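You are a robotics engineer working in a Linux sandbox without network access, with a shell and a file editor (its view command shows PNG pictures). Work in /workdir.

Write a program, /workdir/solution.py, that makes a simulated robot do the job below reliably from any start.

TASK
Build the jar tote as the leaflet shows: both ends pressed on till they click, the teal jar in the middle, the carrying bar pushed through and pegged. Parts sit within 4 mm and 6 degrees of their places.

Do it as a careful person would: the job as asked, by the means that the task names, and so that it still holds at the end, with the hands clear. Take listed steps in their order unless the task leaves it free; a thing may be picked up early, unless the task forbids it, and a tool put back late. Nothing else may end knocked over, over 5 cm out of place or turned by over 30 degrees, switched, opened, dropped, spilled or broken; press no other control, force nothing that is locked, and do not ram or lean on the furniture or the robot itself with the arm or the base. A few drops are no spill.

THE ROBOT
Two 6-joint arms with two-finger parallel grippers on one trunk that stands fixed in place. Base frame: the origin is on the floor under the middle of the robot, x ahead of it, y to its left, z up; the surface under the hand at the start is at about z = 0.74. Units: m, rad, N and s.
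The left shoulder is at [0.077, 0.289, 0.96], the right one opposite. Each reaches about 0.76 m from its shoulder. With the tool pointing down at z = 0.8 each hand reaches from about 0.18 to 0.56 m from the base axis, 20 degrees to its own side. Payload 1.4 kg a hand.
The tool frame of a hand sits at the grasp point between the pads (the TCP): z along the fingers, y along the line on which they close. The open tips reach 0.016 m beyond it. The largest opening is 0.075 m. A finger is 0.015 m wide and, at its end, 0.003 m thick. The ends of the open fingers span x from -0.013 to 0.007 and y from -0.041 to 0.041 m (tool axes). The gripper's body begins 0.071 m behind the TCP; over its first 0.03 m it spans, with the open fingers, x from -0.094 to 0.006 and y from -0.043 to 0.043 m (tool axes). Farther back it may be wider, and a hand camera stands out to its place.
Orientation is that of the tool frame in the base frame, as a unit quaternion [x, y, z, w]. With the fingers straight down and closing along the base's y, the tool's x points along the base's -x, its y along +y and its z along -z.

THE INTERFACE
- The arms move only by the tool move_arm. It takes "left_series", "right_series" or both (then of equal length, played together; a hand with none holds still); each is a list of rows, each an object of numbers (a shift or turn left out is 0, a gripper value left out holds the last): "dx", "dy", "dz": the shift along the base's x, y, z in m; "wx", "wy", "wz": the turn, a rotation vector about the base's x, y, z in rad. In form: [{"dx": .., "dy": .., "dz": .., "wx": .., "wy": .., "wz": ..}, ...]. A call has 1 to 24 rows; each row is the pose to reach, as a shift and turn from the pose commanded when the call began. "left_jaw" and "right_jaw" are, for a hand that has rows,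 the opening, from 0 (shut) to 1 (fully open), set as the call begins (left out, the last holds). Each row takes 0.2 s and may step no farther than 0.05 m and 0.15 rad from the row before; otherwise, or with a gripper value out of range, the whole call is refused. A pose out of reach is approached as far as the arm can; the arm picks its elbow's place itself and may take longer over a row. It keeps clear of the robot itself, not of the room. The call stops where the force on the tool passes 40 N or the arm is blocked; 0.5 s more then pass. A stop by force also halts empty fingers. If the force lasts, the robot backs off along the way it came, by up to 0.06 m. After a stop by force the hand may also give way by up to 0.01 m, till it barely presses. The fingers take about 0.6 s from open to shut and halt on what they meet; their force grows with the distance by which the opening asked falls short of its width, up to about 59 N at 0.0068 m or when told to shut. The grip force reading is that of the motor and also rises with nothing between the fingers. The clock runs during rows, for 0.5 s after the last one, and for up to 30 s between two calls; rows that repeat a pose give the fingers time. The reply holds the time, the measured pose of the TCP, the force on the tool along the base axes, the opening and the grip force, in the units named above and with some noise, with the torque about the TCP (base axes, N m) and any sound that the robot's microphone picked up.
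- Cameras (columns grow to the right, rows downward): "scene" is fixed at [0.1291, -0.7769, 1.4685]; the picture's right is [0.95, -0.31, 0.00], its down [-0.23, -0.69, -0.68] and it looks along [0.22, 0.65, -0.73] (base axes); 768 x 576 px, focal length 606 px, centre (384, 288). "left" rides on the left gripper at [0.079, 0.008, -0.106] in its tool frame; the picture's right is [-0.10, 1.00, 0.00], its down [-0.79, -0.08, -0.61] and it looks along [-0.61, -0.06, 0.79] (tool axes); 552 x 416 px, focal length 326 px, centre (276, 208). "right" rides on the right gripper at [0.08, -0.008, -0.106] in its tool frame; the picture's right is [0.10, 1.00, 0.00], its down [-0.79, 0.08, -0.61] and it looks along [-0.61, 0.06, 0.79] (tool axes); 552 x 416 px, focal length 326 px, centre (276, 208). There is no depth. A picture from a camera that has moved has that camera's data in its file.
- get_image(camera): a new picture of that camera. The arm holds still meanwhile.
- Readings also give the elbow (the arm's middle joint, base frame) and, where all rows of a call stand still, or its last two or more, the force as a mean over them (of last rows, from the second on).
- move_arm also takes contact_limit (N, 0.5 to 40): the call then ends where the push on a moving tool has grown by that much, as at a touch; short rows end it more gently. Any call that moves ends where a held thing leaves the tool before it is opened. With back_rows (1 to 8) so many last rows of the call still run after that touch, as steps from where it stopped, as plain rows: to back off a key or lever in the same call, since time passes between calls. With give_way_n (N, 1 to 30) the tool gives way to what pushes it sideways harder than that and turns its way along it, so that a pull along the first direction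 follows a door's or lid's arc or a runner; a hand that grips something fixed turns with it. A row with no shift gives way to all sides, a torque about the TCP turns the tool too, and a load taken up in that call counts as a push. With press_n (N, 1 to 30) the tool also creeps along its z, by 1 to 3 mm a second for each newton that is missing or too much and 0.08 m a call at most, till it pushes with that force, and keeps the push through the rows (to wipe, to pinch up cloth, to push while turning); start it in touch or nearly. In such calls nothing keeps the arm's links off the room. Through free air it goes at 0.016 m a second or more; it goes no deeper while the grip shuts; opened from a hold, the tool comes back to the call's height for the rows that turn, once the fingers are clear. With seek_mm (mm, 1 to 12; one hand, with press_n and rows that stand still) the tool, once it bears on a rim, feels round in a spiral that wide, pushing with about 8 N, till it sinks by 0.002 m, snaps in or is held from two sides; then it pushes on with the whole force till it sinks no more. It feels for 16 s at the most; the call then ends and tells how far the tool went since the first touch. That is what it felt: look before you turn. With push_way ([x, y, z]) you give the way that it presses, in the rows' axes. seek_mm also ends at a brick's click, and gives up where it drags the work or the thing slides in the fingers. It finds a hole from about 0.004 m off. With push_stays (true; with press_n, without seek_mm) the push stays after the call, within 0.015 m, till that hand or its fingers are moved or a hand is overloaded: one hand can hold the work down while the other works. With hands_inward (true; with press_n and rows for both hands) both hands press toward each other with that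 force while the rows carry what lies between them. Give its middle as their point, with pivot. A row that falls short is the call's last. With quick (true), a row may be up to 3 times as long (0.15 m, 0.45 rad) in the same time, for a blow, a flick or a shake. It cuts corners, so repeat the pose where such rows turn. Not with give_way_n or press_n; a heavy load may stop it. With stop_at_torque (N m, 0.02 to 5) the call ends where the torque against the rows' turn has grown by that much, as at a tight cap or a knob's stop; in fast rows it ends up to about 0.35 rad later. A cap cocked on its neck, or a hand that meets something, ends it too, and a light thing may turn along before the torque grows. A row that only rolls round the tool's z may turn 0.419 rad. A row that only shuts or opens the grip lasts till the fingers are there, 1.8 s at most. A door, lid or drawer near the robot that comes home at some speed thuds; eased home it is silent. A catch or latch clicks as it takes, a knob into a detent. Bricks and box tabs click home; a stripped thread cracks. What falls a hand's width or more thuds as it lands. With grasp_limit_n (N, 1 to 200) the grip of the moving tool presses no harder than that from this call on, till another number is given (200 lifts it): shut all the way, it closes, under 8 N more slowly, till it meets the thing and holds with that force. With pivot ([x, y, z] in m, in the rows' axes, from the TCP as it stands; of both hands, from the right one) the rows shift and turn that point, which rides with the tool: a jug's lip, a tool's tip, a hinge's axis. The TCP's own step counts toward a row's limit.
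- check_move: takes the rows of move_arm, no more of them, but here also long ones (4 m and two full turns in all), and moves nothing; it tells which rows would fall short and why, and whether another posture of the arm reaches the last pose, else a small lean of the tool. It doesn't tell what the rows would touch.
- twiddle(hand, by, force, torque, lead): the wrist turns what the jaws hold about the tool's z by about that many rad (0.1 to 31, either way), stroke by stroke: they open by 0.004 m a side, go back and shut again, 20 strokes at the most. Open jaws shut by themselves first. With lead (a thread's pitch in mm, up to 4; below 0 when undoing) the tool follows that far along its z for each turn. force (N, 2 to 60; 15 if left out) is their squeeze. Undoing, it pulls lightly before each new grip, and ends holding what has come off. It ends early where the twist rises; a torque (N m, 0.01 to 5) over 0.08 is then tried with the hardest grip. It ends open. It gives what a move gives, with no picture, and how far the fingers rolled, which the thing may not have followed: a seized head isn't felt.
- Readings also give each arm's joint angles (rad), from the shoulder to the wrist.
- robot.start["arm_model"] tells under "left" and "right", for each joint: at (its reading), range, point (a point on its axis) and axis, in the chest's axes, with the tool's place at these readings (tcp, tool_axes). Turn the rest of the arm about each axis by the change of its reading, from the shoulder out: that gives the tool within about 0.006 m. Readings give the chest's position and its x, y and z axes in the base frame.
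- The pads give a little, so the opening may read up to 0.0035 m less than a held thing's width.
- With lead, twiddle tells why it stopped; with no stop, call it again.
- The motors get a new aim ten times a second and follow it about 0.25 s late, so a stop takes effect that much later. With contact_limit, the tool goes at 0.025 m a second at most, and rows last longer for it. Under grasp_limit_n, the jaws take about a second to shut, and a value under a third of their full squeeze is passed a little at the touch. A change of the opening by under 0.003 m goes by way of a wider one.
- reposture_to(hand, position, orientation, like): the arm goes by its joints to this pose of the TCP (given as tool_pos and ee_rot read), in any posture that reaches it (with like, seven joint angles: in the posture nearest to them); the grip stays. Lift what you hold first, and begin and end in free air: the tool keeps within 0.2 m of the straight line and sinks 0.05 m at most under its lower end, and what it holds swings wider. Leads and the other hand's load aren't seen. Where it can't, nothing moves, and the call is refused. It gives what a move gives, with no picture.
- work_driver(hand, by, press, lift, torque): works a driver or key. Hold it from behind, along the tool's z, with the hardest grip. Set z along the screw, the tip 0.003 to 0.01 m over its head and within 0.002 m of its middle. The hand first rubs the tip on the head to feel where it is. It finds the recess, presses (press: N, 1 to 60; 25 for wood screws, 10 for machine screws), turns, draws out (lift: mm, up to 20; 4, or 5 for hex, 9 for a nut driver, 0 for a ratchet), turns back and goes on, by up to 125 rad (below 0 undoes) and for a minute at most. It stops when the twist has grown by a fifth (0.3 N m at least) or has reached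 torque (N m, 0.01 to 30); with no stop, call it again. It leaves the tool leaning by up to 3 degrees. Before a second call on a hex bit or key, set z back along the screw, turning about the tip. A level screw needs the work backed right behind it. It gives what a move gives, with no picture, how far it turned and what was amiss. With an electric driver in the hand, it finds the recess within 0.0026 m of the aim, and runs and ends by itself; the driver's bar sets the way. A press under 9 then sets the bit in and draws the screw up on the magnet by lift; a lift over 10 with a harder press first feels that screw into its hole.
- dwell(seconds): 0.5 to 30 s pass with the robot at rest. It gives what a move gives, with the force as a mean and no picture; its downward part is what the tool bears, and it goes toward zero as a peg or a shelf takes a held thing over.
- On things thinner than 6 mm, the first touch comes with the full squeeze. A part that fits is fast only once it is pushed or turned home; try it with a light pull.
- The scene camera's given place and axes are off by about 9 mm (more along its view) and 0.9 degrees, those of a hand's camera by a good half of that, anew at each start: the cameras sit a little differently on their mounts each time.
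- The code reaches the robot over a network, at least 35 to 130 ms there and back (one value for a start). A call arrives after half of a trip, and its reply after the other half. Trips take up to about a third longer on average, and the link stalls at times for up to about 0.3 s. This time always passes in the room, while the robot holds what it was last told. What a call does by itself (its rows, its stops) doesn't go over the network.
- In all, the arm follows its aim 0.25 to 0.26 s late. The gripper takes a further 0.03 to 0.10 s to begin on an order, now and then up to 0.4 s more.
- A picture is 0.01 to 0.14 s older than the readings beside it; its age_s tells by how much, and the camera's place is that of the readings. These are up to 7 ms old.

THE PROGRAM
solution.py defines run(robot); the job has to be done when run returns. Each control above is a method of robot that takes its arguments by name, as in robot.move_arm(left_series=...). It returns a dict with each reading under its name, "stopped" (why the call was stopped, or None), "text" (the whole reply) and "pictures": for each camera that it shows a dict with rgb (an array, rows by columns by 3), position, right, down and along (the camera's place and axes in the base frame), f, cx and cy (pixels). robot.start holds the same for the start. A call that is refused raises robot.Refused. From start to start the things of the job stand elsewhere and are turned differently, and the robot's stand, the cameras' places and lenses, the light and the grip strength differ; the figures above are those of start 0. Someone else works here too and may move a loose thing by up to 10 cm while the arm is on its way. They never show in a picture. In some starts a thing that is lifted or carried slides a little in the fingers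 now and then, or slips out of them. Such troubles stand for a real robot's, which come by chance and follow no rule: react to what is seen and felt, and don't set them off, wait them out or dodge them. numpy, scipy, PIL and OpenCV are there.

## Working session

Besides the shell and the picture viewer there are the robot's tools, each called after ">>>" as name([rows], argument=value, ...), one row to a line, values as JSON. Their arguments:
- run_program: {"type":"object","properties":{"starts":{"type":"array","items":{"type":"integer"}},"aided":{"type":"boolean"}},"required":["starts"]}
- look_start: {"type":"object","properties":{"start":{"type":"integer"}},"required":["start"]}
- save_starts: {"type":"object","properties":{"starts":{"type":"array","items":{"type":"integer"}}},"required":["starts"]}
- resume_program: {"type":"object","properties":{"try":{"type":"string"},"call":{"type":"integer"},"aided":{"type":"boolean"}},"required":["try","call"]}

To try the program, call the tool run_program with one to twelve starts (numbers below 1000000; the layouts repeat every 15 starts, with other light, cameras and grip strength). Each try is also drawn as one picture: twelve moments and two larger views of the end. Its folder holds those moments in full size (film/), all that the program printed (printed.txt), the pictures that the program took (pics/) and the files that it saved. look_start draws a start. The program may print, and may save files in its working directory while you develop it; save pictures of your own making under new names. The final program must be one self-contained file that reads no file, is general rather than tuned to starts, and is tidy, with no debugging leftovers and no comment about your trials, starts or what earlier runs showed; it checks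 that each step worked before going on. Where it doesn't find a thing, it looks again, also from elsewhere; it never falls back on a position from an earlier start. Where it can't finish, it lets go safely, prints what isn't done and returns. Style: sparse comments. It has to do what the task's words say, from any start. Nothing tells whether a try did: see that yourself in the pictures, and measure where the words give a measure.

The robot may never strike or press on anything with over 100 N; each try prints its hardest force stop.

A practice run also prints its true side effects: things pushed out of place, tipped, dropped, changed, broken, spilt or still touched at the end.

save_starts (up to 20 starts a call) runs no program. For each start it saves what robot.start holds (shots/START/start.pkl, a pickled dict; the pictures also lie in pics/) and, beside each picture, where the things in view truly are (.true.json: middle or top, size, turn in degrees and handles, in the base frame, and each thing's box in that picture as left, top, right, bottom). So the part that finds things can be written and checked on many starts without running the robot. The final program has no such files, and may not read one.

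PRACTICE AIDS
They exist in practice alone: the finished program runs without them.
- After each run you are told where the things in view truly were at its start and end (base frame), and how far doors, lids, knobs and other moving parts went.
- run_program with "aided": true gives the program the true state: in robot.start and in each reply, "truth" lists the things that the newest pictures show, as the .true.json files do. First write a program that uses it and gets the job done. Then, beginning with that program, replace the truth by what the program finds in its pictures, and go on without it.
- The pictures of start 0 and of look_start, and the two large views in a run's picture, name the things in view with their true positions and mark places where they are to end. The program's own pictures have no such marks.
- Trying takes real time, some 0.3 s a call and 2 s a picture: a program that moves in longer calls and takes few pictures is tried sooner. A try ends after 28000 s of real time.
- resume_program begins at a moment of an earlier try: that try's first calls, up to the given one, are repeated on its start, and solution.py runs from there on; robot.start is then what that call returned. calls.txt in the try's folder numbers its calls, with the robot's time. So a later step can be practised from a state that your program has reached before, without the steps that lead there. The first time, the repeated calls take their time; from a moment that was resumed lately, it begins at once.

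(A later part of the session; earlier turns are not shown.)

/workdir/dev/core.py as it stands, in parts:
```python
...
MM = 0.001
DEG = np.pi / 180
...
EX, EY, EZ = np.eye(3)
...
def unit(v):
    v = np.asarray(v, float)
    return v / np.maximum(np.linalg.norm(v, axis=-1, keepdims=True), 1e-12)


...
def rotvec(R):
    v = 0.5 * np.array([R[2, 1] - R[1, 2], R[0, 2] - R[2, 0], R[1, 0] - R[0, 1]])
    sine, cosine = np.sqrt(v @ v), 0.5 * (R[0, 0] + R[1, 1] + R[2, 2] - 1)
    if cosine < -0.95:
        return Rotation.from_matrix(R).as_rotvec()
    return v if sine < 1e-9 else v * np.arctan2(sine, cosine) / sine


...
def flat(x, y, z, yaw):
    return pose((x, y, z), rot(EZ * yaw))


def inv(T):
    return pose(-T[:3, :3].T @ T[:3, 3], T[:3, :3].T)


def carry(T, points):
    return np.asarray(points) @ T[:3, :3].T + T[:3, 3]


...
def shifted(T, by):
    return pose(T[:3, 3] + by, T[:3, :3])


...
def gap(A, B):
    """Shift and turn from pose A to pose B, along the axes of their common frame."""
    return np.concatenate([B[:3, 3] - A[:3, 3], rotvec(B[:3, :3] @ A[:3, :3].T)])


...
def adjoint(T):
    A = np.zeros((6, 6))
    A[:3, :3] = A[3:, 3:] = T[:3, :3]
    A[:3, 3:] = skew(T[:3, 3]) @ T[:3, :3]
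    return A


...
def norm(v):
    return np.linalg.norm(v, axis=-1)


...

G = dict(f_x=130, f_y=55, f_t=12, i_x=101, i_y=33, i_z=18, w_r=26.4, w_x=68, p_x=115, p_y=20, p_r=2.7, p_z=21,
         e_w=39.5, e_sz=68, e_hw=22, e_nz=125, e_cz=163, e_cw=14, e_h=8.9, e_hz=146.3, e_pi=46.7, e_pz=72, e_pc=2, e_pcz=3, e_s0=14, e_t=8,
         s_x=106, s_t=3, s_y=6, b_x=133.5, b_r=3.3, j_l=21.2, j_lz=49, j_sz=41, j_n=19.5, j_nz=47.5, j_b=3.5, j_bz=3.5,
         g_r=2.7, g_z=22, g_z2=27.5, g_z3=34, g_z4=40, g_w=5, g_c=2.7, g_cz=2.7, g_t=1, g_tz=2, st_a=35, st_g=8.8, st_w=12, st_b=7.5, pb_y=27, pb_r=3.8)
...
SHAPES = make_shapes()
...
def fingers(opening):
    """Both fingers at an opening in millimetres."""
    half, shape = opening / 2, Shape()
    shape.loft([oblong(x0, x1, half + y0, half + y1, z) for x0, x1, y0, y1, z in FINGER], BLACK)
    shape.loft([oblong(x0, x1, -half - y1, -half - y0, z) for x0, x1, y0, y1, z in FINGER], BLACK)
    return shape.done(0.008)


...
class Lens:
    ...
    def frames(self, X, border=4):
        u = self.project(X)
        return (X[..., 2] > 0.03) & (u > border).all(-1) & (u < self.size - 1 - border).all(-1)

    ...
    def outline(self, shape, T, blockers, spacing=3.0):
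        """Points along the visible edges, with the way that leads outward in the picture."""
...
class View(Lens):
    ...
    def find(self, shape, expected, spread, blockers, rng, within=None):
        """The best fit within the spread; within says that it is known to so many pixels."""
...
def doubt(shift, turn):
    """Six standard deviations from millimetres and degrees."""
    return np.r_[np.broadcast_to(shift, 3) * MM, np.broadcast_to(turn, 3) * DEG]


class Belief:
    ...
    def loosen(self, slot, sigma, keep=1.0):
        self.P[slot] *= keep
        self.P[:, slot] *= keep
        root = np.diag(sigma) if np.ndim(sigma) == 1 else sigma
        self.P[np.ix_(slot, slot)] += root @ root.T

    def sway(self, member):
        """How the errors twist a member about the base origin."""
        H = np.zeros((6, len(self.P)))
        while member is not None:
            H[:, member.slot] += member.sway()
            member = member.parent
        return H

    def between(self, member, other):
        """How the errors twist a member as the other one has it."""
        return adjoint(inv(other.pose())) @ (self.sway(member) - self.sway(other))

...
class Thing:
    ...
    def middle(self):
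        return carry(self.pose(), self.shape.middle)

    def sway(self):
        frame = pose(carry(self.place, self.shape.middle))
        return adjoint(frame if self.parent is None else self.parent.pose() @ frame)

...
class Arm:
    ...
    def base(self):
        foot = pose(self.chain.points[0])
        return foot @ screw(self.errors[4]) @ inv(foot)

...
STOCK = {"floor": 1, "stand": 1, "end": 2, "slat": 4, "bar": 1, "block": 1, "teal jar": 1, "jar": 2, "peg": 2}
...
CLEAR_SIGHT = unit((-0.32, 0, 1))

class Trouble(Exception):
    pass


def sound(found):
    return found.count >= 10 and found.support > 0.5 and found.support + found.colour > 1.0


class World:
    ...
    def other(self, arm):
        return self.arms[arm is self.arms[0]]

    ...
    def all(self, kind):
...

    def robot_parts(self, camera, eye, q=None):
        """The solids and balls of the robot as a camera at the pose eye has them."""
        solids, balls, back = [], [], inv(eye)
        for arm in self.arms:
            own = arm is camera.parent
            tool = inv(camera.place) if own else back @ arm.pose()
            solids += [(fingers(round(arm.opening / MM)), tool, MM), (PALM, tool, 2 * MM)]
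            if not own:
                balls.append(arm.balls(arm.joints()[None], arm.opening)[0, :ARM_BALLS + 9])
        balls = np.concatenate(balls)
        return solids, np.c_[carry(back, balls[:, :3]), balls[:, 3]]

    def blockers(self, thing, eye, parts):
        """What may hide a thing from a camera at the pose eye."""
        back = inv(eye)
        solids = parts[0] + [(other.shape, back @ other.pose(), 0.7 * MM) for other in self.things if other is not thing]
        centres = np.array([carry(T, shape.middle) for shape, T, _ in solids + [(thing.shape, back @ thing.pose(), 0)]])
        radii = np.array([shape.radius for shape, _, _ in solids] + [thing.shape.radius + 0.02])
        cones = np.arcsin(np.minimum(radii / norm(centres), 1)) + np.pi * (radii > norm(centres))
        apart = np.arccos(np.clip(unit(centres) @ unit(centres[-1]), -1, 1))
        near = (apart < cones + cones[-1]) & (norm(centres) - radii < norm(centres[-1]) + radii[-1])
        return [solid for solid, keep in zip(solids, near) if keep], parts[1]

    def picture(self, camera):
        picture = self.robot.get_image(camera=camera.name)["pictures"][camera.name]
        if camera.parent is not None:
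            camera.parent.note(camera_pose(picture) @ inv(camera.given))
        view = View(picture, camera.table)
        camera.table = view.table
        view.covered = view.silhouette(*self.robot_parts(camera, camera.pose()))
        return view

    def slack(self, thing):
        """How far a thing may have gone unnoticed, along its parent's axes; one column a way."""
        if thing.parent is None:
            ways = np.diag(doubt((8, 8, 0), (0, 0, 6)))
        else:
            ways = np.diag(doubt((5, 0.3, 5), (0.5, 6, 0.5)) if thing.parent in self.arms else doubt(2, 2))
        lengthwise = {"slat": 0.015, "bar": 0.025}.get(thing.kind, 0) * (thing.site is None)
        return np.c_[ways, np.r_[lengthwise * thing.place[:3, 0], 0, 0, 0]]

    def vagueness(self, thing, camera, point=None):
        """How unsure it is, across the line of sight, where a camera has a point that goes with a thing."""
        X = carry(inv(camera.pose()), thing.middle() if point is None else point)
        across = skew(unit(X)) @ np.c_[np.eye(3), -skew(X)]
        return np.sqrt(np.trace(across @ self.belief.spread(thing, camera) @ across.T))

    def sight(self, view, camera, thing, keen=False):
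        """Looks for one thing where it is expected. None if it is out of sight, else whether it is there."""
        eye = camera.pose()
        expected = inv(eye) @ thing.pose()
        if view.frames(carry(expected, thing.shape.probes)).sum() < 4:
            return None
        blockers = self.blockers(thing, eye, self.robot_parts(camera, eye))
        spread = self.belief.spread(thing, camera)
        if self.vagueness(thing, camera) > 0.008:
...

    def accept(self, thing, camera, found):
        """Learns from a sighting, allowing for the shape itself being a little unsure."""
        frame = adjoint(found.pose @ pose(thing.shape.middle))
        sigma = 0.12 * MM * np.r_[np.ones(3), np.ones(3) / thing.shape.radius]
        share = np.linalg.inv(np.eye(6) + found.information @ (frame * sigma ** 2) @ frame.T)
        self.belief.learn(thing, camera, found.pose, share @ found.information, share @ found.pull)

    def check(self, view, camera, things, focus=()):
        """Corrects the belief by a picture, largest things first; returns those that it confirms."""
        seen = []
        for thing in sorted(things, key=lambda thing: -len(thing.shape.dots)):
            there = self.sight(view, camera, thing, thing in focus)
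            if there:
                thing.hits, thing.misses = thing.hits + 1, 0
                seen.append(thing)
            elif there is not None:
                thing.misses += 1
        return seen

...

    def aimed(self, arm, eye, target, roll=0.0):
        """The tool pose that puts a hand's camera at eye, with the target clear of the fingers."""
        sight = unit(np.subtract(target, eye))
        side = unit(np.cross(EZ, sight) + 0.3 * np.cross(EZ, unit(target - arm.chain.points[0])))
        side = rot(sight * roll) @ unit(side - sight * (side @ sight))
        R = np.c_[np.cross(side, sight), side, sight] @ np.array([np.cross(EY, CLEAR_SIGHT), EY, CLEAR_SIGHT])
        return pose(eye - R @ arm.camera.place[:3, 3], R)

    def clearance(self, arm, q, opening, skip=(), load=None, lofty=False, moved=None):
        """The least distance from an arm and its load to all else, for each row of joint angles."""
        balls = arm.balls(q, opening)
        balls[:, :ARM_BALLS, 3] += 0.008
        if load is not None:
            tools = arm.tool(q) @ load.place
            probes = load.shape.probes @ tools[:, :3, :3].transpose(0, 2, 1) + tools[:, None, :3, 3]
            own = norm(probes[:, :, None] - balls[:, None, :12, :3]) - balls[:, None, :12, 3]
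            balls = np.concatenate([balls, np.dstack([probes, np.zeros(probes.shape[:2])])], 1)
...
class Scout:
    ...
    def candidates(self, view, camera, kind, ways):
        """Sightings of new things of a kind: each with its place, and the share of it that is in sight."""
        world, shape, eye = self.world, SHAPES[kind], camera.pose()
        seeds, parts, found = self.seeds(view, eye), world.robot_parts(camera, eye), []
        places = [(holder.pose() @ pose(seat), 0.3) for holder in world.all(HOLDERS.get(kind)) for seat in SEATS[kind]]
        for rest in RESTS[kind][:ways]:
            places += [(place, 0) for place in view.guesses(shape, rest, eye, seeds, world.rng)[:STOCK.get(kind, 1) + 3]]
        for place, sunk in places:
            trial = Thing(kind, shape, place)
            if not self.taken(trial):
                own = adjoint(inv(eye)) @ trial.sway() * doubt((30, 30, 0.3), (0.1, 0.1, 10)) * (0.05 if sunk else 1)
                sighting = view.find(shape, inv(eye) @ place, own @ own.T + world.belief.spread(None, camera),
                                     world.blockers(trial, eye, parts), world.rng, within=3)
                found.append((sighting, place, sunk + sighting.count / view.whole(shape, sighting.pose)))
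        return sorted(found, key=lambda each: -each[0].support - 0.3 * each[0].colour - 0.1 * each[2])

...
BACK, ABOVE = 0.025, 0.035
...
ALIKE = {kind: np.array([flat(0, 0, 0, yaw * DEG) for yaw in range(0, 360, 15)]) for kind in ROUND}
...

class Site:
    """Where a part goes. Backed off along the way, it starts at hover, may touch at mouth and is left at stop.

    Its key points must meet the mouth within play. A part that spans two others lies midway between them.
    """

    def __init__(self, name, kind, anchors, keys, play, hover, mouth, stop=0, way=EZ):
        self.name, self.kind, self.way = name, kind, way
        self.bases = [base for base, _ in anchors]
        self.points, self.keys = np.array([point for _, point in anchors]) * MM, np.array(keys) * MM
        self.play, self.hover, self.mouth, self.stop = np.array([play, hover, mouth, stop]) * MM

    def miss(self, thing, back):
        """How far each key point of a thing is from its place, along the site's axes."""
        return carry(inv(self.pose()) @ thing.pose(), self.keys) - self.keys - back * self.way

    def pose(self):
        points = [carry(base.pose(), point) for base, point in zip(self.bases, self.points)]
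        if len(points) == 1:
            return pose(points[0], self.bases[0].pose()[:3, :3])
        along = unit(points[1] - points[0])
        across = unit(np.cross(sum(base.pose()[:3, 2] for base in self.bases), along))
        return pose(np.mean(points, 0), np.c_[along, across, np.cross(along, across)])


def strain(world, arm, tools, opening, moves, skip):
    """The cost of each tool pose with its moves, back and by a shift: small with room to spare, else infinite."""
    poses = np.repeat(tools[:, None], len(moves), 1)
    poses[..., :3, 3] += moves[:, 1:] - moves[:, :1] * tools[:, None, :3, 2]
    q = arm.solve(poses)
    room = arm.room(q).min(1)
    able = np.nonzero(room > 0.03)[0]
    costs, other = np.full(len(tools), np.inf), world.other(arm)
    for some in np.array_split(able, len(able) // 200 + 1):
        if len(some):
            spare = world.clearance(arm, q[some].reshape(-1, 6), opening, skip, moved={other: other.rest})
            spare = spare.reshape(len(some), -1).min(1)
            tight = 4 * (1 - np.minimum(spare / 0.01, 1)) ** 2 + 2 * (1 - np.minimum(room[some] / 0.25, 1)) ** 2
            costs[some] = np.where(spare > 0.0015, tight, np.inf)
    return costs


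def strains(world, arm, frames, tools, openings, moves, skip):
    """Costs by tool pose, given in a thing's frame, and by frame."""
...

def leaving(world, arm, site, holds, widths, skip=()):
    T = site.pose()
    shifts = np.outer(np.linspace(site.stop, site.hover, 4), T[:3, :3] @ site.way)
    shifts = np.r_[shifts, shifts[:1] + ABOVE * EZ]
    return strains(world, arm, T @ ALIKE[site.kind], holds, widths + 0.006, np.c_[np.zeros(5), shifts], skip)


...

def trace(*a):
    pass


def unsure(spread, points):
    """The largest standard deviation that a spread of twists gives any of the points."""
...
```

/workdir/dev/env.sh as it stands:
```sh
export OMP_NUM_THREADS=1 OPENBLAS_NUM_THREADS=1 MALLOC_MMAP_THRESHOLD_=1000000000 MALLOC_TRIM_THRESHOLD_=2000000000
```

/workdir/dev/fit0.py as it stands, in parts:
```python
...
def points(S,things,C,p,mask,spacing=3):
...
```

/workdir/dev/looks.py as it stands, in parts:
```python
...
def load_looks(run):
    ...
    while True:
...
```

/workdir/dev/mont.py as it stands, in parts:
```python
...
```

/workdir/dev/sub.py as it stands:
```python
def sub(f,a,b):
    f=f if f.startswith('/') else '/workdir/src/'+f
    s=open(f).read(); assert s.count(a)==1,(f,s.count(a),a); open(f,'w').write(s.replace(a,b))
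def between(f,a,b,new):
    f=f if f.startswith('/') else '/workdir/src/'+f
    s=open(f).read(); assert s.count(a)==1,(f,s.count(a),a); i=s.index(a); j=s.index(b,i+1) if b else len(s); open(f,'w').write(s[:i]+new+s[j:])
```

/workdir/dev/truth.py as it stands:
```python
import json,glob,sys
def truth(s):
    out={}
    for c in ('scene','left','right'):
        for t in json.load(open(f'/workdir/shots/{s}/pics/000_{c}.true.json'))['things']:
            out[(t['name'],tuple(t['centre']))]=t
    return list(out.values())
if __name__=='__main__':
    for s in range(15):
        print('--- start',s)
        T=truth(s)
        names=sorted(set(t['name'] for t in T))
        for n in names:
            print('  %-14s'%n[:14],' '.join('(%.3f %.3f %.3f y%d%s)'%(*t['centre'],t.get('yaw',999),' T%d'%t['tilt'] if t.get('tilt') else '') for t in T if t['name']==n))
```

View /workdir/start0/pics/000_scene.png

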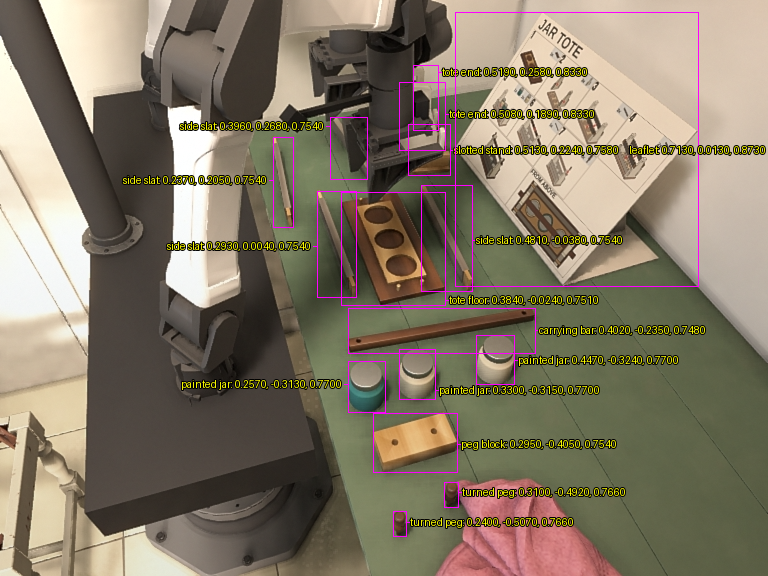

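```bash
cd /workdir; cut -c1-190 runs/019_start0/printed.txt | grep -v "look " | sed -n 1,110p
```

```text
[39 t80 c26] lacking [] 0.43 (np.float64(0.6250000000000003), np.float64(4.440892098500626e-16))
[39 t80 c26] == checkpoint 
[39 t80 c26] plan end 0.9944 left [  0.   0. 163.] [ 0.   -0.77 -0.64] tip 0
[42 t87 c26] confirm [-1.  -1.2  0.3 -0.1 -0.  -0.3]
[44 t90 c26] confirm [-0.9  0.3  0.1 -0.1 -0.  -0. ]
[46 t93 c26] at grasp [-0.3 -0.8  0.5  0.3 -0.  -0.1]
[47 t95 c26] width 0.0153
[49 t98 c27] confirm [ 0.7  2.  -0.1 -0.4  0.2  0.6]
[49 t98 c27] hold [ 1.3  2.  -0.1 -0.4  0.3  0.6]
[51 t106 c27]    hover [[0.7, 0.9, 35.8], [0.8, 0.9, 36.1]] tilt [ 0.4 -0.1 -0.1] sd 3.15 F [-2.3  4.5 -2.4]
[52 t106 c27]    looked [[1.0, 0.5, 35.5], [1.0, 0.5, 35.7]] tilt [ 0.3 -0.1 -0.1] sd 3.12 F [-2.3  4.5 -2.4]
[53 t107 c27]    high [[1.0, 2.8, 21.2], [0.9, 2.8, 21.5]] tilt [ 0.3 -0.2  0.1] sd 3.15 F [ 2.3 -2.2 -0.4]
[53 t107 c27] watch 6 [0.47 0.51 0.56 0.76]
[55 t112 c28]    looked [[-0.9, 3.6, 22.8], [-1.0, 3.6, 23.4]] tilt [0.9 0.1 0.1] sd 0.46 F [ 2.3 -2.2 -0.4]
[56 t115 c28]    near [[1.1, 1.8, 10.2], [1.2, 1.8, 10.4]] tilt [ 0.3 -0.2 -0.2] sd 1.11 F [ 1.8 -3.8  0. ]
[58 t118 c28]    near [[1.4, -0.2, 14.2], [1.5, -0.2, 14.2]] tilt [-0.  -0.3 -0. ] sd 1.38 F [ 0.6 -2.1 -0.2]
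[60 t121 c28]    near [[0.3, -0.6, 14.6], [0.3, -0.6, 14.5]] tilt [-0.1  0.   0.1] sd 1.50 F [ 2.2 -3.   0. ]
[61 t121 c28]    looked [[-0.7, -0.5, 14.7], [-0.8, -0.5, 14.7]] tilt [-0.   0.2  0.1] sd 0.39 F [ 2.2 -3.   0. ]
[62 t123 c28]    in 6 [[-0.5, 0.7, 8.5], [-0.5, 0.7, 8.6]] tilt [0.1 0.  0.1] sd 0.68 F [ 0.7 -1.   0.8]
[63 t124 c28]    >> move_arm None {'heard': 'snap'} []
[63 t124 c28]    press 4 [[-0.4, 2.2, -1.3], [-0.4, 2.2, -1.1]] tilt [0.4 0.1 0. ] sd 0.94 F [ 0.9 -1.2  5.8]
[65 t125 c28]    looked [[-0.9, 0.5, 0.6], [-0.7, 0.5, 0.8]] tilt [ 0.2  0.4 -0.2] sd 0.46 F [-2.2  8.  -3.1]
[68 t130 c29]    looked [[-1.5, -0.1, 1.6], [-1.4, -0.1, 1.7]] tilt [ 0.1  0.6 -0.2] sd 1.76 F [ 0.7  0.3 -1.3]
[69 t130 c29]    looked [[-1.5, 0.9, 1.1], [-1.3, 0.9, 1.4]] tilt [ 0.4  0.6 -0.4] sd 0.42 F [ 0.7  0.3 -1.3]
[69 t130 c29] == checkpoint 0
[69 t130 c29] plan end 0.4111 left [  0.   0. 163.] [ 0.   -0.34 -0.94] tip 0
[73 t141 c29] confirm [ 0.7  0.1 -1.3 -0.   0.  -0. ]
[75 t143 c29] confirm [ 0.8  0.  -0.2 -0.   0.2 -0. ]
[76 t146 c29] at grasp [-1.2 -0.2  0.2  0.1 -0.  -0.2]
[77 t147 c29] width 0.0156
[79 t150 c30] confirm [-0.6  0.9  0.7 -0.3 -0.3  0.2]
[79 t150 c30] hold [-1.7  0.9  0.9 -0.3 -0.3  0.2]
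[80 t155 c30]    hover [[1.7, 5.9, 34.7], [1.9, 5.9, 35.5]] tilt [ 1.1 -0.  -0.2] sd 2.21 F [0.3 0.1 0.1]
[81 t155 c30]    looked [[2.8, 6.2, 34.1], [3.0, 6.2, 34.8]] tilt [ 1.1 -0.3 -0.2] sd 1.48 F [0.3 0.1 0.1]
[82 t157 c30]    high [[-0.3, -1.0, 24.4], [-0.4, -1.0, 24.3]] tilt [-0.1 -0.3  0.1] sd 1.65 F [-0.5  0.7 -0.1]
[82 t157 c30] watch 7 [0.19 0.24 0.27 0.32]
[85 t163 c31]    looked [[-0.4, 1.2, 23.8], [-1.1, 1.1, 23.8]] tilt [-0.  -0.7  1. ] sd 0.28 F [-0.5  0.7 -0.1]
[86 t166 c31]    near [[2.4, 1.0, 14.2], [2.1, 1.0, 14.3]] tilt [ 0.1 -0.2  0.4] sd 0.87 F [ 2.1 -2.4  0.3]
[88 t169 c31]    near [[-0.2, -0.6, 16.0], [-0.3, -0.6, 16.0]] tilt [-0.1  0.   0.1] sd 1.04 F [-0.4  1.4  0.5]
[89 t169 c31]    looked [[-0.9, -1.3, 17.0], [-1.0, -1.3, 16.9]] tilt [-0.2  0.1  0.2] sd 0.26 F [-0.4  1.4  0.5]
[91 t172 c31]    near [[-0.8, 0.7, 13.3], [-0.8, 0.7, 13.3]] tilt [ 0.1  0.2 -0. ] sd 0.71 F [ 0.6 -1.5 -0.1]
[92 t172 c32]    looked [[-0.6, 0.3, 13.0], [-0.6, 0.3, 13.1]] tilt [0.  0.2 0.1] sd 0.23 F [ 0.6 -1.5 -0.1]
[93 t174 c32]    in 6 [[0.4, -0.0, 7.1], [0.5, -0.0, 7.0]] tilt [-0.2 -0.  -0. ] sd 0.61 F [ 0.8 -0.3  0.4]
[94 t175 c32]    >> move_arm None {'heard': 'snap'} []
[94 t175 c32]    press 4 [[-0.2, 1.4, -0.6], [0.0, 1.4, -0.5]] tilt [ 0.2 -0.1 -0.2] sd 0.78 F [-1.8 -1.6  4.4]
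[96 t176 c32]    looked [[0.0, -0.2, 0.2], [0.1, -0.2, 0.1]] tilt [-0.1 -0.1 -0.1] sd 0.26 F [-0.9 -1.5  1.4]
[99 t181 c32]    looked [[1.9, 0.5, -0.2], [1.6, 0.5, -0.0]] tilt [ 0.3 -0.3  0.4] sd 1.71 F [-0.9  0.  -2.5]
[100 t181 c33]    looked [[0.1, 0.1, 0.4], [0.9, 0.1, 0.3]] tilt [-0.1 -0.4 -1.1] sd 0.26 F [-0.9  0.  -2.5]
[100 t181 c33] == checkpoint 1
[100 t181 c38] plan slat 43 10 0.6025 right [-30.   0.  14.] [ 0.34  0.   -0.94] tip 0
[104 t199 c39] confirm [ 0.3  0.7  0.3 -0.1 -0.  -0.1]
[106 t201 c39] confirm [ 0.4  0.8  0.5 -0.   0.   0.1]
[107 t203 c39] at grasp [ 0.1 -0.7 -0.1  0.1 -0.2  0.1]
[108 t205 c39] width 0.011
[110 t207 c39] confirm [-1.  -0.1 -0.2 -0.   0.2  0.1]
[110 t207 c39] hold [ 0.7 -0.1 -0.5 -0.   0.8  0.1]
[111 t212 c39]    hover [[0.5, 0.0, 77.3], [0.5, -0.8, 75.7]] tilt [ 0.4  0.4 -0.2] sd 2.29 F [ 1.5  2.9 -0.2]
[112 t212 c40]    looked [[1.2, -0.5, 77.6], [1.2, -0.9, 75.1]] tilt [ 0.7  0.7 -0.1] sd 6.52 F [ 1.5  2.9 -0.2]
[113 t214 c40]    high [[-1.3, -1.0, 73.8], [-1.3, 0.5, 74.0]] tilt [-0.1 -0.   0.4] sd 6.48 F [ 0.3  1.6 -0.6]
[113 t214 c40] watch 11 [0.5  1.03 1.05 1.09]
[116 t221 c41]    looked [[-1.4, -0.7, 73.3], [-1.4, -0.4, 74.8]] tilt [-0.5 -0.4  0.1] sd 1.16 F [ 0.3  1.6 -0.6]
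[117 t223 c41]    near [[-0.9, 1.5, 66.2], [-0.9, 0.5, 67.1]] tilt [-0.3 -0.2 -0.3] sd 1.32 F [0.6 0.1 1.1]
[119 t226 c41]    near [[-0.5, 1.6, 64.7], [-0.5, 1.6, 64.3]] tilt [ 0.4  0.1 -0. ] sd 1.40 F [-0.3  0.2  0.8]
[121 t228 c41]    near [[0.4, 0.0, 63.3], [0.4, 0.6, 63.9]] tilt [-0.  -0.2  0.1] sd 1.51 F [-0.8 -0.4  0.4]
[122 t228 c42]    looked [[-0.4, -0.7, 63.5], [-0.4, -0.6, 63.6]] tilt [-0.2 -0.   0. ] sd 0.95 F [-0.8 -0.4  0.4]
[123 t231 c42]    in 55 [[1.1, 0.1, 55.0], [1.1, -0.6, 55.4]] tilt [-0.1 -0.1 -0.2] sd 1.13 F [ 0.7 -1.3  0.8]
[124 t233 c42]    in 36 [[1.4, -0.3, 35.4], [1.4, -0.5, 36.1]] tilt [-0.  -0.2 -0. ] sd 1.35 F [ 0.  -0.6  0.6]
[125 t235 c42]    in 17 [[0.9, -0.9, 15.8], [0.9, -1.1, 16.3]] tilt [-0.2 -0.1 -0. ] sd 1.53 F [-0.4  0.3  0.7]
[126 t237 c42]    in -2 [[1.2, -0.8, 2.6], [1.2, -0.7, 3.6]] tilt [-0.1 -0.3  0. ] sd 1.64 F [0.2 0.7 4.5]
[127 t237 c42]    looked [[0.5, -0.6, 2.1], [0.5, -1.1, 2.8]] tilt [-0.2 -0.2 -0.1] sd 0.99 F [0.2 0.7 4.5]
[130 t244 c43]    looked [[0.7, -0.7, 69.8], [0.7, -0.3, 69.8]] tilt [-0.1 -0.   0.1] sd 0.83 F [-1.8  0.  -1.1]
[131 t244 c43]    looked [[0.3, -0.5, 70.0], [0.3, -0.4, 70.0]] tilt [-0.  0.  0.] sd 0.71 F [-1.8  0.  -1.1]
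[132 t247 c43]    near [[0.9, -1.1, 63.6], [0.9, -1.2, 64.0]] tilt [-0.1 -0.1 -0. ] sd 0.97 F [0.1 0.3 1.8]
[134 t249 c43]    near [[0.4, 0.1, 63.6], [0.4, 0.6, 64.0]] tilt [ 0.2 -0.1  0.1] sd 1.02 F [ 0.5  0.9 -0.1]
[135 t249 c44]    looked [[0.3, -0.2, 64.1], [0.3, -0.4, 64.5]] tilt [ 0.1 -0.1 -0. ] sd 0.68 F [ 0.5  0.9 -0.1]
[136 t252 c44]    in 55 [[0.1, 0.6, 57.3], [0.1, 0.1, 57.5]] tilt [-0.  -0.1 -0.1] sd 0.87 F [ 0.3 -1.5  0.8]
[137 t254 c44]    in 36 [[-0.0, 0.3, 37.3], [-0.0, -0.0, 37.3]] tilt [ 0.1  0.  -0.1] sd 1.16 F [0.7 0.1 0.5]
[138 t256 c44]    in 17 [[0.2, 0.1, 19.1], [0.2, -0.1, 19.3]] tilt [-0.  -0.1 -0. ] sd 1.35 F [-0.7 -1.1  0.7]
[139 t258 c44]    in -2 [[0.4, -0.1, 2.6], [0.4, -0.3, 3.1]] tilt [-0.1 -0.1 -0. ] sd 1.48 F [0.3 0.3 3.7]
[141 t259 c45]    looked [[-0.5, -0.2, 2.5], [-0.5, -0.6, 2.2]] tilt [-0.2  0.1 -0.1] sd 0.84 F [-1.4 -1.1 -1. ]
[144 t264 c45]    looked [[-0.1, -0.2, 3.2], [-0.1, 0.5, 1.7]] tilt [0.2 0.4 0.2] sd 1.54 F [-0.5  0.5 -0.2]
[145 t264 c46]    looked [[-0.3, -3.1, -0.2], [-0.3, -1.1, 1.8]] tilt [-0.9 -0.6  0.5] sd 1.72 F [-0.5  0.5 -0.2]
[145 t264 c46] == checkpoint 2
[145 t264 c48] plan slat -43 10 0.6472 right [-30.   0.  14.] [ 0.34  0.   -0.94] tip 0
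[148 t274 c48] confirm [-0.1  0.3 -0.4  0.  -0.   0. ]
[150 t276 c48] confirm [-0.3  0.4 -0.  -0.1 -0.   0.1]
[151 t278 c48] at grasp [ 0.9  0.8  0.5  0.2 -0.2  0.3]
[152 t280 c48] width 0.0113
[154 t283 c49] confirm [-0.3 -0.2  0.   0.2 -0.1  0. ]
[154 t283 c49] hold [ 0.9 -0.2  0.2  0.2 -0.1  0. ]
[156 t291 c49]    hover [[-0.5, -0.3, 82.6], [-0.5, -0.1, 82.4]] tilt [-0.3  0.   0.1] sd 2.26 F [ 1.2 -0.5  0.5]
[157 t291 c50]    looked [[-0.4, -0.8, 83.0], [-0.4, -1.2, 82.6]] tilt [-0.2  0.1 -0.1] sd 4.54 F [ 1.2 -0.5  0.5]
[158 t293 c50]    high [[-0.3, 0.7, 74.4], [-0.3, 0.1, 73.4]] tilt [ 0.2  0.3 -0.2] sd 4.66 F [0.2 0.1 0. ]
[158 t293 c50] watch 13 [0.5  0.78 0.8  1.09]
[161 t299 c51]    looked [[-0.5, -0.0, 74.5], [-0.5, 0.5, 73.7]] tilt [0.4 0.2 0.1] sd 3.87 F [0.2 0.1 0. ]
[162 t301 c51]    near [[0.6, 0.9, 63.5], [0.6, 0.1, 63.9]] tilt [ 0.1 -0.1 -0.2] sd 3.95 F [0.5 0.2 0.6]
[164 t304 c51]    near [[2.0, -0.6, 64.2], [2.0, -0.6, 65.0]] tilt [-0.2 -0.2  0. ] sd 4.00 F [ 3.8  1.2 -0.7]
[166 t307 c51]    near [[-0.5, -1.1, 64.9], [-0.5, -1.9, 64.5]] tilt [-0.2  0.1 -0.2] sd 3.96 F [1.6 0.9 0. ]
[168 t309 c51]    near [[-0.4, 0.0, 64.4], [-0.4, -0.3, 64.7]] tilt [-0.1 -0.1 -0.1] sd 3.97 F [-1.7 -0.7  1.2]
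[169 t309 c51]    looked [[-0.2, -0.3, 64.6], [-0.2, -0.6, 64.9]] tilt [-0.2 -0.1 -0.1] sd 3.64 F [-1.7 -0.7  1.2]
[170 t311 c51]    in 55 [[0.4, -0.2, 58.8], [0.4, 0.2, 59.4]] tilt [-0.3 -0.2  0.1] sd 3.67 F [ 1.1 -0.1  1.1]
[171 t311 c52]    looked [[0.3, -0.1, 58.9], [0.3, 0.2, 59.6]] tilt [-0.3 -0.2  0.1] sd 3.42 F [ 1.1 -0.1  1.1]
[173 t314 c52]    looked [[-1.0, 0.8, 72.9], [-1.0, -0.2, 70.9]] tilt [ 0.4  0.5 -0.3] sd 2.52 F [-0.7  0.  -2. ]
[174 t314 c53]    looked [[-1.1, 0.9, 73.1], [-1.1, 0.0, 71.2]] tilt [ 0.4  0.5 -0.2] sd 2.47 F [-0.7  0.  -2. ]
[175 t317 c53]    near [[-0.2, 1.3, 64.8], [-0.2, 1.4, 64.9]] tilt [ 0.1 -0.   0. ] sd 2.54 F [1.7 0.1 0.3]
[177 t320 c53]    near [[0.7, -0.7, 65.0], [0.7, -0.8, 65.5]] tilt [-0.1 -0.1 -0. ] sd 2.60 F [0.7 1.1 0.2]
[179 t322 c53]    near [[0.0, -0.0, 64.8], [0.0, -0.2, 64.9]] tilt [-0. -0. -0.] sd 2.62 F [0.1 1.3 0.5]
[180 t322 c53]    looked [[0.1, -0.3, 64.8], [0.1, -0.7, 65.2]] tilt [-0.1 -0.1 -0.1] sd 2.45 F [0.1 1.3 0.5]
[181 t325 c53]    in 55 [[-0.1, 0.1, 55.3], [-0.1, 0.2, 55.7]] tilt [-0.2 -0.1  0. ] sd 2.52 F [ 0.1 -0.1  0.6]
[182 t327 c53]    in 36 [[-0.1, 0.4, 36.3], [-0.1, 0.2, 36.8]] tilt [-0.5 -0.1 -0.1] sd 2.60 F [ 2.  -0.6  1.6]
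```

```bash
cd /workdir; cat dev/dv.py; cat > dev/t11.py <<'E'
from looks import *
L=load_looks('019_start0')
for n,r in L.items():
    if n<95 or n>195: continue
    f=[t for t in r['things'] if t[0]=='floor'][0]
    e=[t for t in r['things'] if t[0]=='end']
    out=[]
    for t in e:
        P=inv(f[2])@t[2]
        if P[0,0]<0: P=P@flat(0,0,0,np.pi)
        out.append(t[3]+str(np.round(np.r_[P[:3,3]/MM,rotvec(P[:3,:3])/DEG],1)))
    print(n,r['cam'],*out)
E
. dev/env.sh; cd dev; python t11.py
```

```text
from core import *
import pickle,json
from truth import truth
from mont import mont
np.set_printoptions(precision=2,suppress=True,linewidth=200)
U6=np.repeat([MM,DEG],3)
KIND={'tote floor':'floor','tote end':'end','side slat':'slat','carrying bar':'bar','painted jar':'jar','turned peg':'peg','slotted stand':'stand','peg block':'block'}
def things_of(tr):
    out=[[KIND[t['name']],flat(t['centre'][0],t['centre'][1],t['foot_top_z'][0]+(.008 if 'bar' in t['name'] else 0),t['yaw']*DEG)] for t in tr if t['name'] in KIND]
    jars=[o for o in out if o[0]=='jar']
    if len(jars)==3: min(jars,key=lambda o:o[1][0,3])[0]='teal jar'
    return out
def campose(p): return pose(p['position'],Rotation.from_matrix(np.c_[p['right'],p['down'],p['along']]).as_matrix())
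def start(st): return pickle.load(open(f'/workdir/shots/{st}/start.pkl','rb'))
TABLE0=np.array([-.25,-.23,4.86],np.float32)
NOB=np.zeros((0,4))
def draw(rgb,view,items,s=2,flip=True,gamma=.8):
    im=cv2.resize((255*(rgb[:,:,::-1]/255.)**gamma).astype(np.uint8),None,fx=s,fy=s,interpolation=cv2.INTER_CUBIC)
    for shape,T,bl,col in items:
        o=view.outline(shape,T,bl,4 if s<2 else 3)
        for u in view.project(carry(T,o.points)): cv2.circle(im,tuple(np.round(((u+.5)*s-.5)*16).astype(int)),10,col,-1,cv2.LINE_AA,4)
    return im[::-1,::-1].copy() if flip else im
def ba_terms(v,shape,T,bl,dE,reach=2.5,width=.7):
    "slopes wrt pose and wrt shape parameters (dE: list of edge-array derivatives), misses, weights"
    o=v.outline(shape,T,bl)
    if len(o.points)<8: return None
    u=v.project(carry(T,o.points)); off,w=v.edges(u,o,reach)
    odds=w*np.exp(-.5*(off/width)**2); share=odds/(odds.sum(1,keepdims=True)+.12); W=share.sum(1)
    miss=(share*off).sum(1)/np.maximum(W,1e-9); S=v.slopes(o,T)
    E=np.array(shape.edges)[o.group]; t=(norm(o.points-E[:,:3])/norm(E[:,3:6]-E[:,:3]))[:,None]
    D=np.array([(((d[o.group,:3]*(1-t)+d[o.group,3:6]*t)@T[:3,:3].T)*S[:,:3]).sum(1) for d in dE]).T.reshape(len(u),-1)
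    return S,D,miss,W*v.trust(o,T),o
96 right ?[-115.6    0.6   12.9    0.4    0.4   -0.3] +[115.   -0.2  12.2  -0.1  -0.1  -0.1]
99 left +[-115.5    0.5   12.9    0.4    0.3   -0.3] +[116.7   0.5  11.9   0.3  -0.3   0.4]
100 right ?[-115.5    0.5   12.9    0.4    0.3   -0.3] +[115.5   0.1  12.3  -0.1  -0.4  -1.1]
104 right  [-115.5    0.5   12.9    0.4    0.3   -0.3]  [115.5   0.1  12.3  -0.1  -0.4  -1.1]
106 right  [-115.5    0.5   12.9    0.4    0.3   -0.3]  [115.5   0.1  12.3  -0.1  -0.4  -1.1]
110 right  [-115.5    0.6   12.9    0.4    0.3   -0.3] ?[115.5   0.1  12.3  -0.1  -0.4  -1.1]
112 right +[-116.9    0.4   12.     0.3    0.8   -0.6] +[115.6  -0.1  12.4  -0.2  -0.4  -1.1]
116 left +[-116.9   -0.2   13.     0.     0.7    0.3] +[115.8   0.4  12.9   0.7  -0.4  -0.9]
122 left +[-117.    -0.2   13.2   -0.1    0.7    0.3] +[115.8   0.5  13.    0.6  -0.5  -0.9]
127 left +[-117.    -0.3   13.3   -0.1    0.7    0.4] +[115.8   0.5  13.    0.6  -0.5  -0.9]
130 right +[-116.9   -0.2   13.2   -0.     0.6    0.4] +[115.8   0.5  13.    0.6  -0.4  -0.9]
131 left +[-116.9   -0.3   13.3   -0.1    0.5    0.3] +[115.9   0.5  13.    0.6  -0.5  -0.9]
135 left +[-116.9   -0.4   13.3   -0.1    0.5    0.3] +[115.9   0.5  13.    0.6  -0.5  -0.9]
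141 left +[-117.    -0.4   13.3   -0.1    0.5    0.3] +[115.8   0.5  13.    0.6  -0.5  -0.9]
144 right +[-116.9   -0.3   13.3   -0.1    0.5    0.3] +[115.8   0.5  13.    0.6  -0.5  -0.9]
145 left +[-117.    -0.4   13.3   -0.1    0.5    0.3] +[115.8   0.5  13.    0.6  -0.5  -0.9]
148 right ?[-117.    -0.3   13.3   -0.1    0.5    0.3] +[115.8   0.4  13.    0.6  -0.5  -0.9]
150 right ?[-117.    -0.3   13.3   -0.1    0.5    0.3] +[115.8   0.4  13.    0.5  -0.5  -0.9]
154 right ?[-117.    -0.3   13.3   -0.2    0.5    0.3] +[115.7   0.4  13.    0.5  -0.5  -0.9]
157 right +[-116.3   -0.6   12.6   -0.1   -0.2    1.4] +[115.7   0.4  12.9   0.5  -0.5  -0.8]
161 left +[-115.9   -0.1   12.9    0.1   -0.4    1.6] +[115.5  -0.3  11.9  -0.3   0.2  -0.7]
169 left +[-116.4   -0.3   13.1    0.1   -0.2    1.9] +[115.8  -0.1  12.1  -0.2   0.1  -0.7]
171 left +[-116.6   -0.3   13.2    0.1   -0.2    2.1] +[116.   -0.1  12.2  -0.1   0.1  -0.8]
173 right +[-116.6   -0.3   12.8   -0.     0.     1.5] +[116.1  -0.   12.4  -0.1   0.1  -0.8]
174 left +[-116.6   -0.3   12.9    0.    -0.     1.7] +[116.1  -0.   12.4  -0.1   0.1  -0.8]
180 left +[-116.8   -0.4   13.    -0.     0.     1.8] +[116.1  -0.   12.4  -0.1   0.1  -0.8]
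186 left ?[-116.8   -0.4   13.    -0.     0.     1.8] +[116.2  -0.   12.4  -0.1   0.   -0.8]
189 right +[-116.8    0.3   13.4    0.7   -0.4    2.6] ?[116.2  -0.   12.4  -0.1   0.1  -0.8]
190 left +[-116.1   -0.1   13.3    0.3   -0.2    1.3] +[116.2  -0.   12.4  -0.1   0.   -0.8]
195 left  [-116.1   -0.1   13.3    0.3   -0.2    1.3] ?[116.2  -0.   12.4  -0.1   0.   -0.8]
```

```bash
cd /workdir; ls runs/019_start0 | head -30; cat dev/truth.py; grep -n -i "tote end\|tote floor\|slat" runs/019_start0/*.txt | grep -v "^runs/019_start0/\(printed\|live\)" | cut -c1-400 | head; ls runs/019_start0/pics | head -5; ls runs/019_start0/film | head -20
```

```text
calls.txt
ck100.pkl
ck145.pkl
ck190.pkl
ck39.pkl
ck69.pkl
drives.pkl
film
film.png
live.txt
looks.pkl
pics
printed.txt
solution.py
import json,glob,sys
def truth(s):
    out={}
    for c in ('scene','left','right'):
        for t in json.load(open(f'/workdir/shots/{s}/pics/000_{c}.true.json'))['things']:
            out[(t['name'],tuple(t['centre']))]=t
    return list(out.values())
if __name__=='__main__':
    for s in range(15):
        print('--- start',s)
        T=truth(s)
        names=sorted(set(t['name'] for t in T))
        for n in names:
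            print('  %-14s'%n[:14],' '.join('(%.3f %.3f %.3f y%d%s)'%(*t['centre'],t.get('yaw',999),' T%d'%t['tilt'] if t.get('tilt') else '') for t in T if t['name']==n))
000_left.json
000_left.png
000_right.json
000_right.png
000_scene.json
00_0s.png
01_21s.png
02_47s.png
03_73s.png
04_93s.png
05_127s.png
06_163s.png
07_207s.png
08_261s.png
09_325s.png
10_411s.png
11_495s.png
```

```bash
cd /workdir/dev; cat > /tmp/e1.py <<'E'
from sub import *
sub('c_shapes.py','''G = dict(f_x=130, f_y=55, f_t=12, i_x=101, i_y=33, i_z=18, w_r=26.4, w_x=68, p_x=115, p_y=20, p_r=2.7, p_z=21,
         e_w=39.5, e_sz=68, e_hw=22, e_nz=125, e_cz=163, e_cw=14, e_h=8.9, e_hz=146.3, e_pi=46.7, e_pz=72, e_pc=2, e_pcz=3, e_s0=14, e_t=8,
         s_x=106, s_t=3, s_y=6,''','''class Cluster:
    """Shapes, each at its place, that are matched in pictures as one."""

    def __init__(self, members):
        self.members = [(shape, inv(T)) for shape, T in members]
        for name in ("start", "dots", "probes"):
            setattr(self, name, np.concatenate([carry(T, getattr(shape, name)) for shape, T in members]))
        for name in ("step", "left", "right", "normals"):
            setattr(self, name, np.concatenate([getattr(shape, name) @ T[:3, :3].T for shape, T in members]))
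        for name in ("paint", "sharp", "dot_paint"):
            setattr(self, name, np.concatenate([getattr(shape, name) for shape, _ in members]))
        self.group = np.concatenate([shape.group + 600 * i for i, (shape, _) in enumerate(members)])
        mixed = np.random.default_rng(0).permutation(len(self.dots))[:4000]
        self.dots, self.normals, self.dot_paint = self.dots[mixed], self.normals[mixed], self.dot_paint[mixed]
        self.middle = (self.probes.min(0) + self.probes.max(0)) / 2
        self.radius = norm(self.probes - self.middle).max() + 0.005

    def hides(self, eye, points, grow):
        hidden = np.zeros(len(points), bool)
        for shape, back in self.members:
            if not hidden.all():
                hidden[~hidden] = shape.hides(carry(back, eye), carry(back, points[~hidden]), grow)
        return hidden


G = dict(f_x=129.7, f_y=54.7, f_t=12, i_x=100.8, i_y=33, i_z=18, w_r=26.4, w_x=68, p_x=115, p_y=20, p_r=2.6, p_z=21.5,
         e_w=39.5, e_sz=68, e_hw=22, e_nz=124.5, e_cz=163, e_cw=14, e_h=8.9, e_hz=146.1, e_pi=46.7, e_pz=72, e_pc=1.5, e_pcz=2.5, e_s0=14, e_t=8,
         s_x=106, s_t=3, s_y=5.9,''')
between('f_world.py','    def robot_parts(','        """The solids','''    def riders(self, thing, apart=()):
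        """The parts that sit in a thing, and those that sit in them."""
        direct = [part for part in self.things if part.parent is thing and part not in apart]
        return direct + [rider for part in direct for rider in self.riders(part, apart)]

    def robot_parts(self, camera, eye):
''')
between('f_world.py','    def blockers(','    def picture(','''    def stage(self, thing, eye, parts, apart=()):
        """A thing with its riders as a camera at the pose eye has it: its shape, its pose and what may hide it."""
        back, members = inv(eye), [thing] + self.riders(thing, apart)
        whole = Cluster([(each.shape, inv(thing.pose()) @ each.pose()) for each in members]) if members[1:] else thing.shape
        solids = parts[0] + [(other.shape, back @ other.pose(), 0.7 * MM) for other in self.things if other not in members]
        centres = np.array([carry(T, shape.middle) for shape, T, _ in solids + [(whole, back @ thing.pose(), 0)]])
        radii = np.array([shape.radius for shape, _, _ in solids] + [whole.radius + 0.02])
        cones = np.arcsin(np.minimum(radii / norm(centres), 1)) + np.pi * (radii > norm(centres))
        angles = np.arccos(np.clip(unit(centres) @ unit(centres[-1]), -1, 1))
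        near = (angles < cones + cones[-1]) & (norm(centres) - radii < norm(centres[-1]) + radii[-1])
        return whole, back @ thing.pose(), ([solid for solid, keep in zip(solids, near) if keep], parts[1])

''')
between('f_world.py','    def slack(','    def vagueness(','''    def slack(self, thing):
        """How far a thing may have gone unnoticed, along its parent's axes; one column a way."""
        if thing.parent is None:
            ways = doubt((8, 8, 0), (0, 0, 6))
        elif thing.parent in self.arms:
            ways = doubt((5, 0.3, 5), (0.5, 6, 0.5))
        else:
            ways = doubt(3, 3) * (0.05 if thing.site is not None and thing.kind == "end" else 1)
        lengthwise = {"slat": 0.015 * (thing.site is None), "bar": 0.025}.get(thing.kind, 0)
        return np.c_[np.diag(ways), np.r_[lengthwise * thing.place[:3, 0], 0, 0, 0]]

''')
between('f_world.py','    def sight(','    def accept(','''    def sight(self, view, camera, thing, focus):
        """Looks for one thing where it is expected. None if it is out of sight, else whether it is there."""
        eye = camera.pose()
        shape, expected, blockers = self.stage(thing, eye, self.robot_parts(camera, eye), focus)
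        spread = self.belief.spread(thing, camera)
        if self.vagueness(thing, camera) > 0.008:
            if STOCK[thing.kind] > 1 and self.vagueness(self.all("floor")[0], camera, thing.middle()) > 0.008:
                return None
            found = max((view.find(shape, expected, spread, blockers, self.rng) for _ in range(3)),
                        key=lambda found: found.support * (found.count > 20))
            if found.support < 0.7 or found.count < 0.4 * view.whole(shape, found.pose):
                return None if found.count < 0.6 * view.whole(shape, found.pose) else False
        else:
            found = view.find(shape, expected, spread, blockers, self.rng)
        if found.count < 14:
            return None
        if thing in focus or not sound(found):
            slack = adjoint(inv(eye)) @ thing.sway() @ self.slack(thing)
            wide = view.find(shape, expected, spread + slack @ slack.T, blockers, self.rng)
            gain = (wide.support - found.support) * min(wide.count, found.count)
            if sound(wide) and gain > max(7, 0.06 * found.count) and wide.count > 0.6 * found.count:
                trace('   wide', thing.kind, '%.2f %d -> %.2f %d' % (found.support, found.count, wide.support, wide.count), gap(found.pose, wide.pose))
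                self.belief.loosen(thing.slot, self.slack(thing))
                found = wide
        if not sound(found):
            trace('   unsound', thing.kind, '%.2f %.2f %d' % (found.support, found.colour, found.count))
            return False
        self.belief.loosen(thing.slot, self.slack(thing)[:, :6] / 120)
        self.accept(thing, camera, found)
        return True

''')
between('f_world.py','    def check(','            if there:','''    def check(self, view, camera, things, focus=()):
        """Corrects the belief by a picture, the things that show most first; returns those that it confirms."""
        eye, seen, sizes = camera.pose(), [], {}
        parts = self.robot_parts(camera, eye)
        for thing in things:
            riding = thing.parent in self.things and thing not in focus
            if not riding and view.frames(carry(inv(eye) @ thing.pose(), thing.shape.probes)).sum() + len(self.riders(thing)) > 0:
                sizes[thing] = len(view.outline(*self.stage(thing, eye, parts, focus), 8).points)
        for thing in sorted(filter(sizes.get, sizes), key=sizes.get, reverse=True):
            there = self.sight(view, camera, thing, focus)
''')
sub('f_world.py','''class Trouble(Exception):
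    pass
''','''class Trouble(Exception):
    pass


def trace(*a):
    pass
''')
sub('i_skill.py','''def trace(*a):
    pass


''','')
sub('g_find.py','''                                     world.blockers(trial, eye, parts), world.rng, within=3)''','''                                     world.stage(trial, eye, parts)[2], world.rng, within=3)''')
between('f_world.py','    def aimed(','    def clearance(','''    def aimed(self, arm, eyes, targets, rolls):
        """Tool poses that put a hand's camera at the eyes, with the targets clear of the fingers."""
        sight = unit(targets - eyes)
        side = unit(np.cross(EZ, sight))
        side = side * np.cos(rolls)[:, None] + np.cross(sight, side) * np.sin(rolls)[:, None]
        T = np.tile(np.eye(4), (len(eyes), 1, 1))
        T[:, :3, :3] = np.dstack([np.cross(side, sight), side, sight]) @ np.array([np.cross(EY, CLEAR_SIGHT), EY, CLEAR_SIGHT])
        T[:, :3, 3] = eyes - T[:, :3, :3] @ arm.camera.place[:3, 3]
        return T

''')

between('h_grasp.py','class Site:','def strain(','''# How closely a part's seat fixes its place.
SNUG = {"end": doubt(0.1, 0.05), "slat": doubt((0.8, 0.4, 0.15), (1, 0.05, 0.15)),
        "bar": doubt((30, 0.6, 0.3), (0.7, 0.1, 0.25)), "peg": doubt((0.4, 0.4, 0.3), (1.5, 1.5, 90))}
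SNUG["jar"] = SNUG["teal jar"] = doubt((1, 1, 0.15), (0.2, 0.2, 90))


class Site:
    """Where a part goes in its base, and how it gets there against the way.

    It arrives at hover, is lined up at ready till its key points are within play, and goes in by stages.
    """

    def __init__(self, name, kind, base, place, keys, play, hover, ready, stages, way=EZ):
        self.name, self.kind, self.base, self.place, self.way = name, kind, base, place, way
        self.keys, self.play = np.array(keys) * MM, play * MM
        self.ready, self.stages = ready, stages
        self.hover = self.backed(hover * MM)

    def pose(self):
        return self.base.pose() @ self.place

    def backed(self, by):
        return shifted(self.ready, by * self.way)

    def miss(self, thing, step=np.eye(4)):
        """How far each key point of a thing is from where a step has it, along the site's axes."""
        return carry(inv(self.pose()) @ thing.pose(), self.keys) - carry(step, self.keys)


def at(x=0.0, y=0.0, z=0.0):
    return pose(np.array([x, y, z]) * MM)


def end_site(floor, side):
    return Site("end", "end", floor, at(115 * side, 0, 12), [(0, -20, 0), (0, 20, 0)], 1, 23, at(z=15), [[at(z=6)]])


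def slat_site(floor, side, level):
    """One tenon dips in, the shoulder is drawn against that end, and then the other tenon follows.

    Both come in over the ends' sloping flanks, which lead them into the slots.
    """
    mouth = 58 - 28 * level

    def slant(shift, low, high):
        first, second = (np.array([x, -side * np.interp(z, (-7, -2), (0, 2)), mouth + z]) for x, z in ((107, low), (-107, high)))
        along = unit(first - second)
        across = unit(np.cross(EZ, along))
        return pose(((first + second) / 2 + shift * EX) * MM, np.c_[along, across, np.cross(along, across)])

    return Site(("lower slat", "upper slat")[level], "slat", floor, at(0, 43.1 * side, 26 + 28 * level),
                [(107, 0, 0), (-107, 0, 0)], 1.5, 15, slant(-3, 4, 19),
                [[slant(-3, -2, 14), slant(-3, -9, 9)],
                 [slant(3.5, -9, 9), slant(3.5, -9, 2), slant(3, -9, -2), slant(1.5, -10, -10)],
                 [at(z=mouth - 16), at(z=-1)]])


def jar_site(floor, side):
    return Site("jar" if side else "teal jar", "jar" if side else "teal jar", floor, at(68 * side, 0, 12), [(0, 0, 0)], 2,
                68, at(z=11), [[at(z=-1)]])


def bar_site(end, first):
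    """Through the first end till the bar balances in it, or on through the second; it travels along the end's x."""
    if first:
        return Site("bar", "bar", end, at(0, 0, 146.1), [(147, 0, 0)], 0.6, 22, at(-158), [[at(-148)], [at(-70), at(0)]], -EX)
    return Site("bar", "bar", end, at(-115, 0, 145.6), [(147, 0, 0)], 0.6, 60, at(-43), [[at(-33)], [at(0)]], -EX)


def peg_site(bar, side):
    return Site("peg", "peg", bar, at(133.5 * side, 0, -14), [(0, 0, 0)], 0.8, 19, at(z=25), [[at(z=16)], [at(z=0.5)]])


''')
between('h_grasp.py','def leaving(',None,'''def leaving(world, arm, site, holds, widths, skip=()):
    T, last = site.pose(), site.stages[-1][-1]
    shifts = np.linspace(last[:3, 3], site.hover[:3, 3], 4) @ T[:3, :3].T
    shifts = np.r_[shifts, shifts[:1] + ABOVE * EZ]
    return strains(world, arm, T @ ALIKE[site.kind], holds, widths + 0.006, np.c_[np.zeros(5), shifts], skip)
''')
E
python /tmp/e1.py; grep -n "aimed\|blockers(" ../src/*.py | cut -c1-150; python - <<'E'
import sys; sys.path.insert(0,'/workdir/dev')
import core
print({k:(s.group.max(),len(s.dots),len(s.start)) for k,s in core.SHAPES.items()})
E
```

```text
../src/f_world.py:56:    def blockers(self, thing, eye, parts):
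../src/f_world.py:97:        blockers = self.blockers(thing, eye, self.robot_parts(camera, eye))
../src/f_world.py:155:    def aimed(self, arm, eye, target, roll=0.0):
../src/g_find.py:59:                                     world.blockers(trial, eye, parts), world.rng, within=3)
../src/i_skill.py:93:        outline = camera.lens.outline(thing.shape, T, world.blockers(thing, eye, world.robot_parts(camera, eye)))
../src/i_skill.py:106:        q = watcher.solve(np.array([world.aimed(watcher, *each) for each in zip(eyes, targets, roll)]))
{'floor': (np.int64(479), 2825, 684), 'end': (np.int64(71), 1502, 210), 'slat': (np.int64(35), 820, 136), 'bar': (np.int64(155), 774, 308), 'peg': (np.int64(255), 452, 272), 'stand': (np.int64(59), 2803, 340), 'block': (np.int64(155), 685, 256), 'full stand': (np.int64(203), 5520, 760), 'jar': (np.int64(319), 598, 416), 'teal jar': (np.int64(319), 598, 416)}Traceback (most recent call last):
  File "/tmp/e1.py", line 1, in <module>
    from sub import *
ModuleNotFoundError: No module named 'sub'
```

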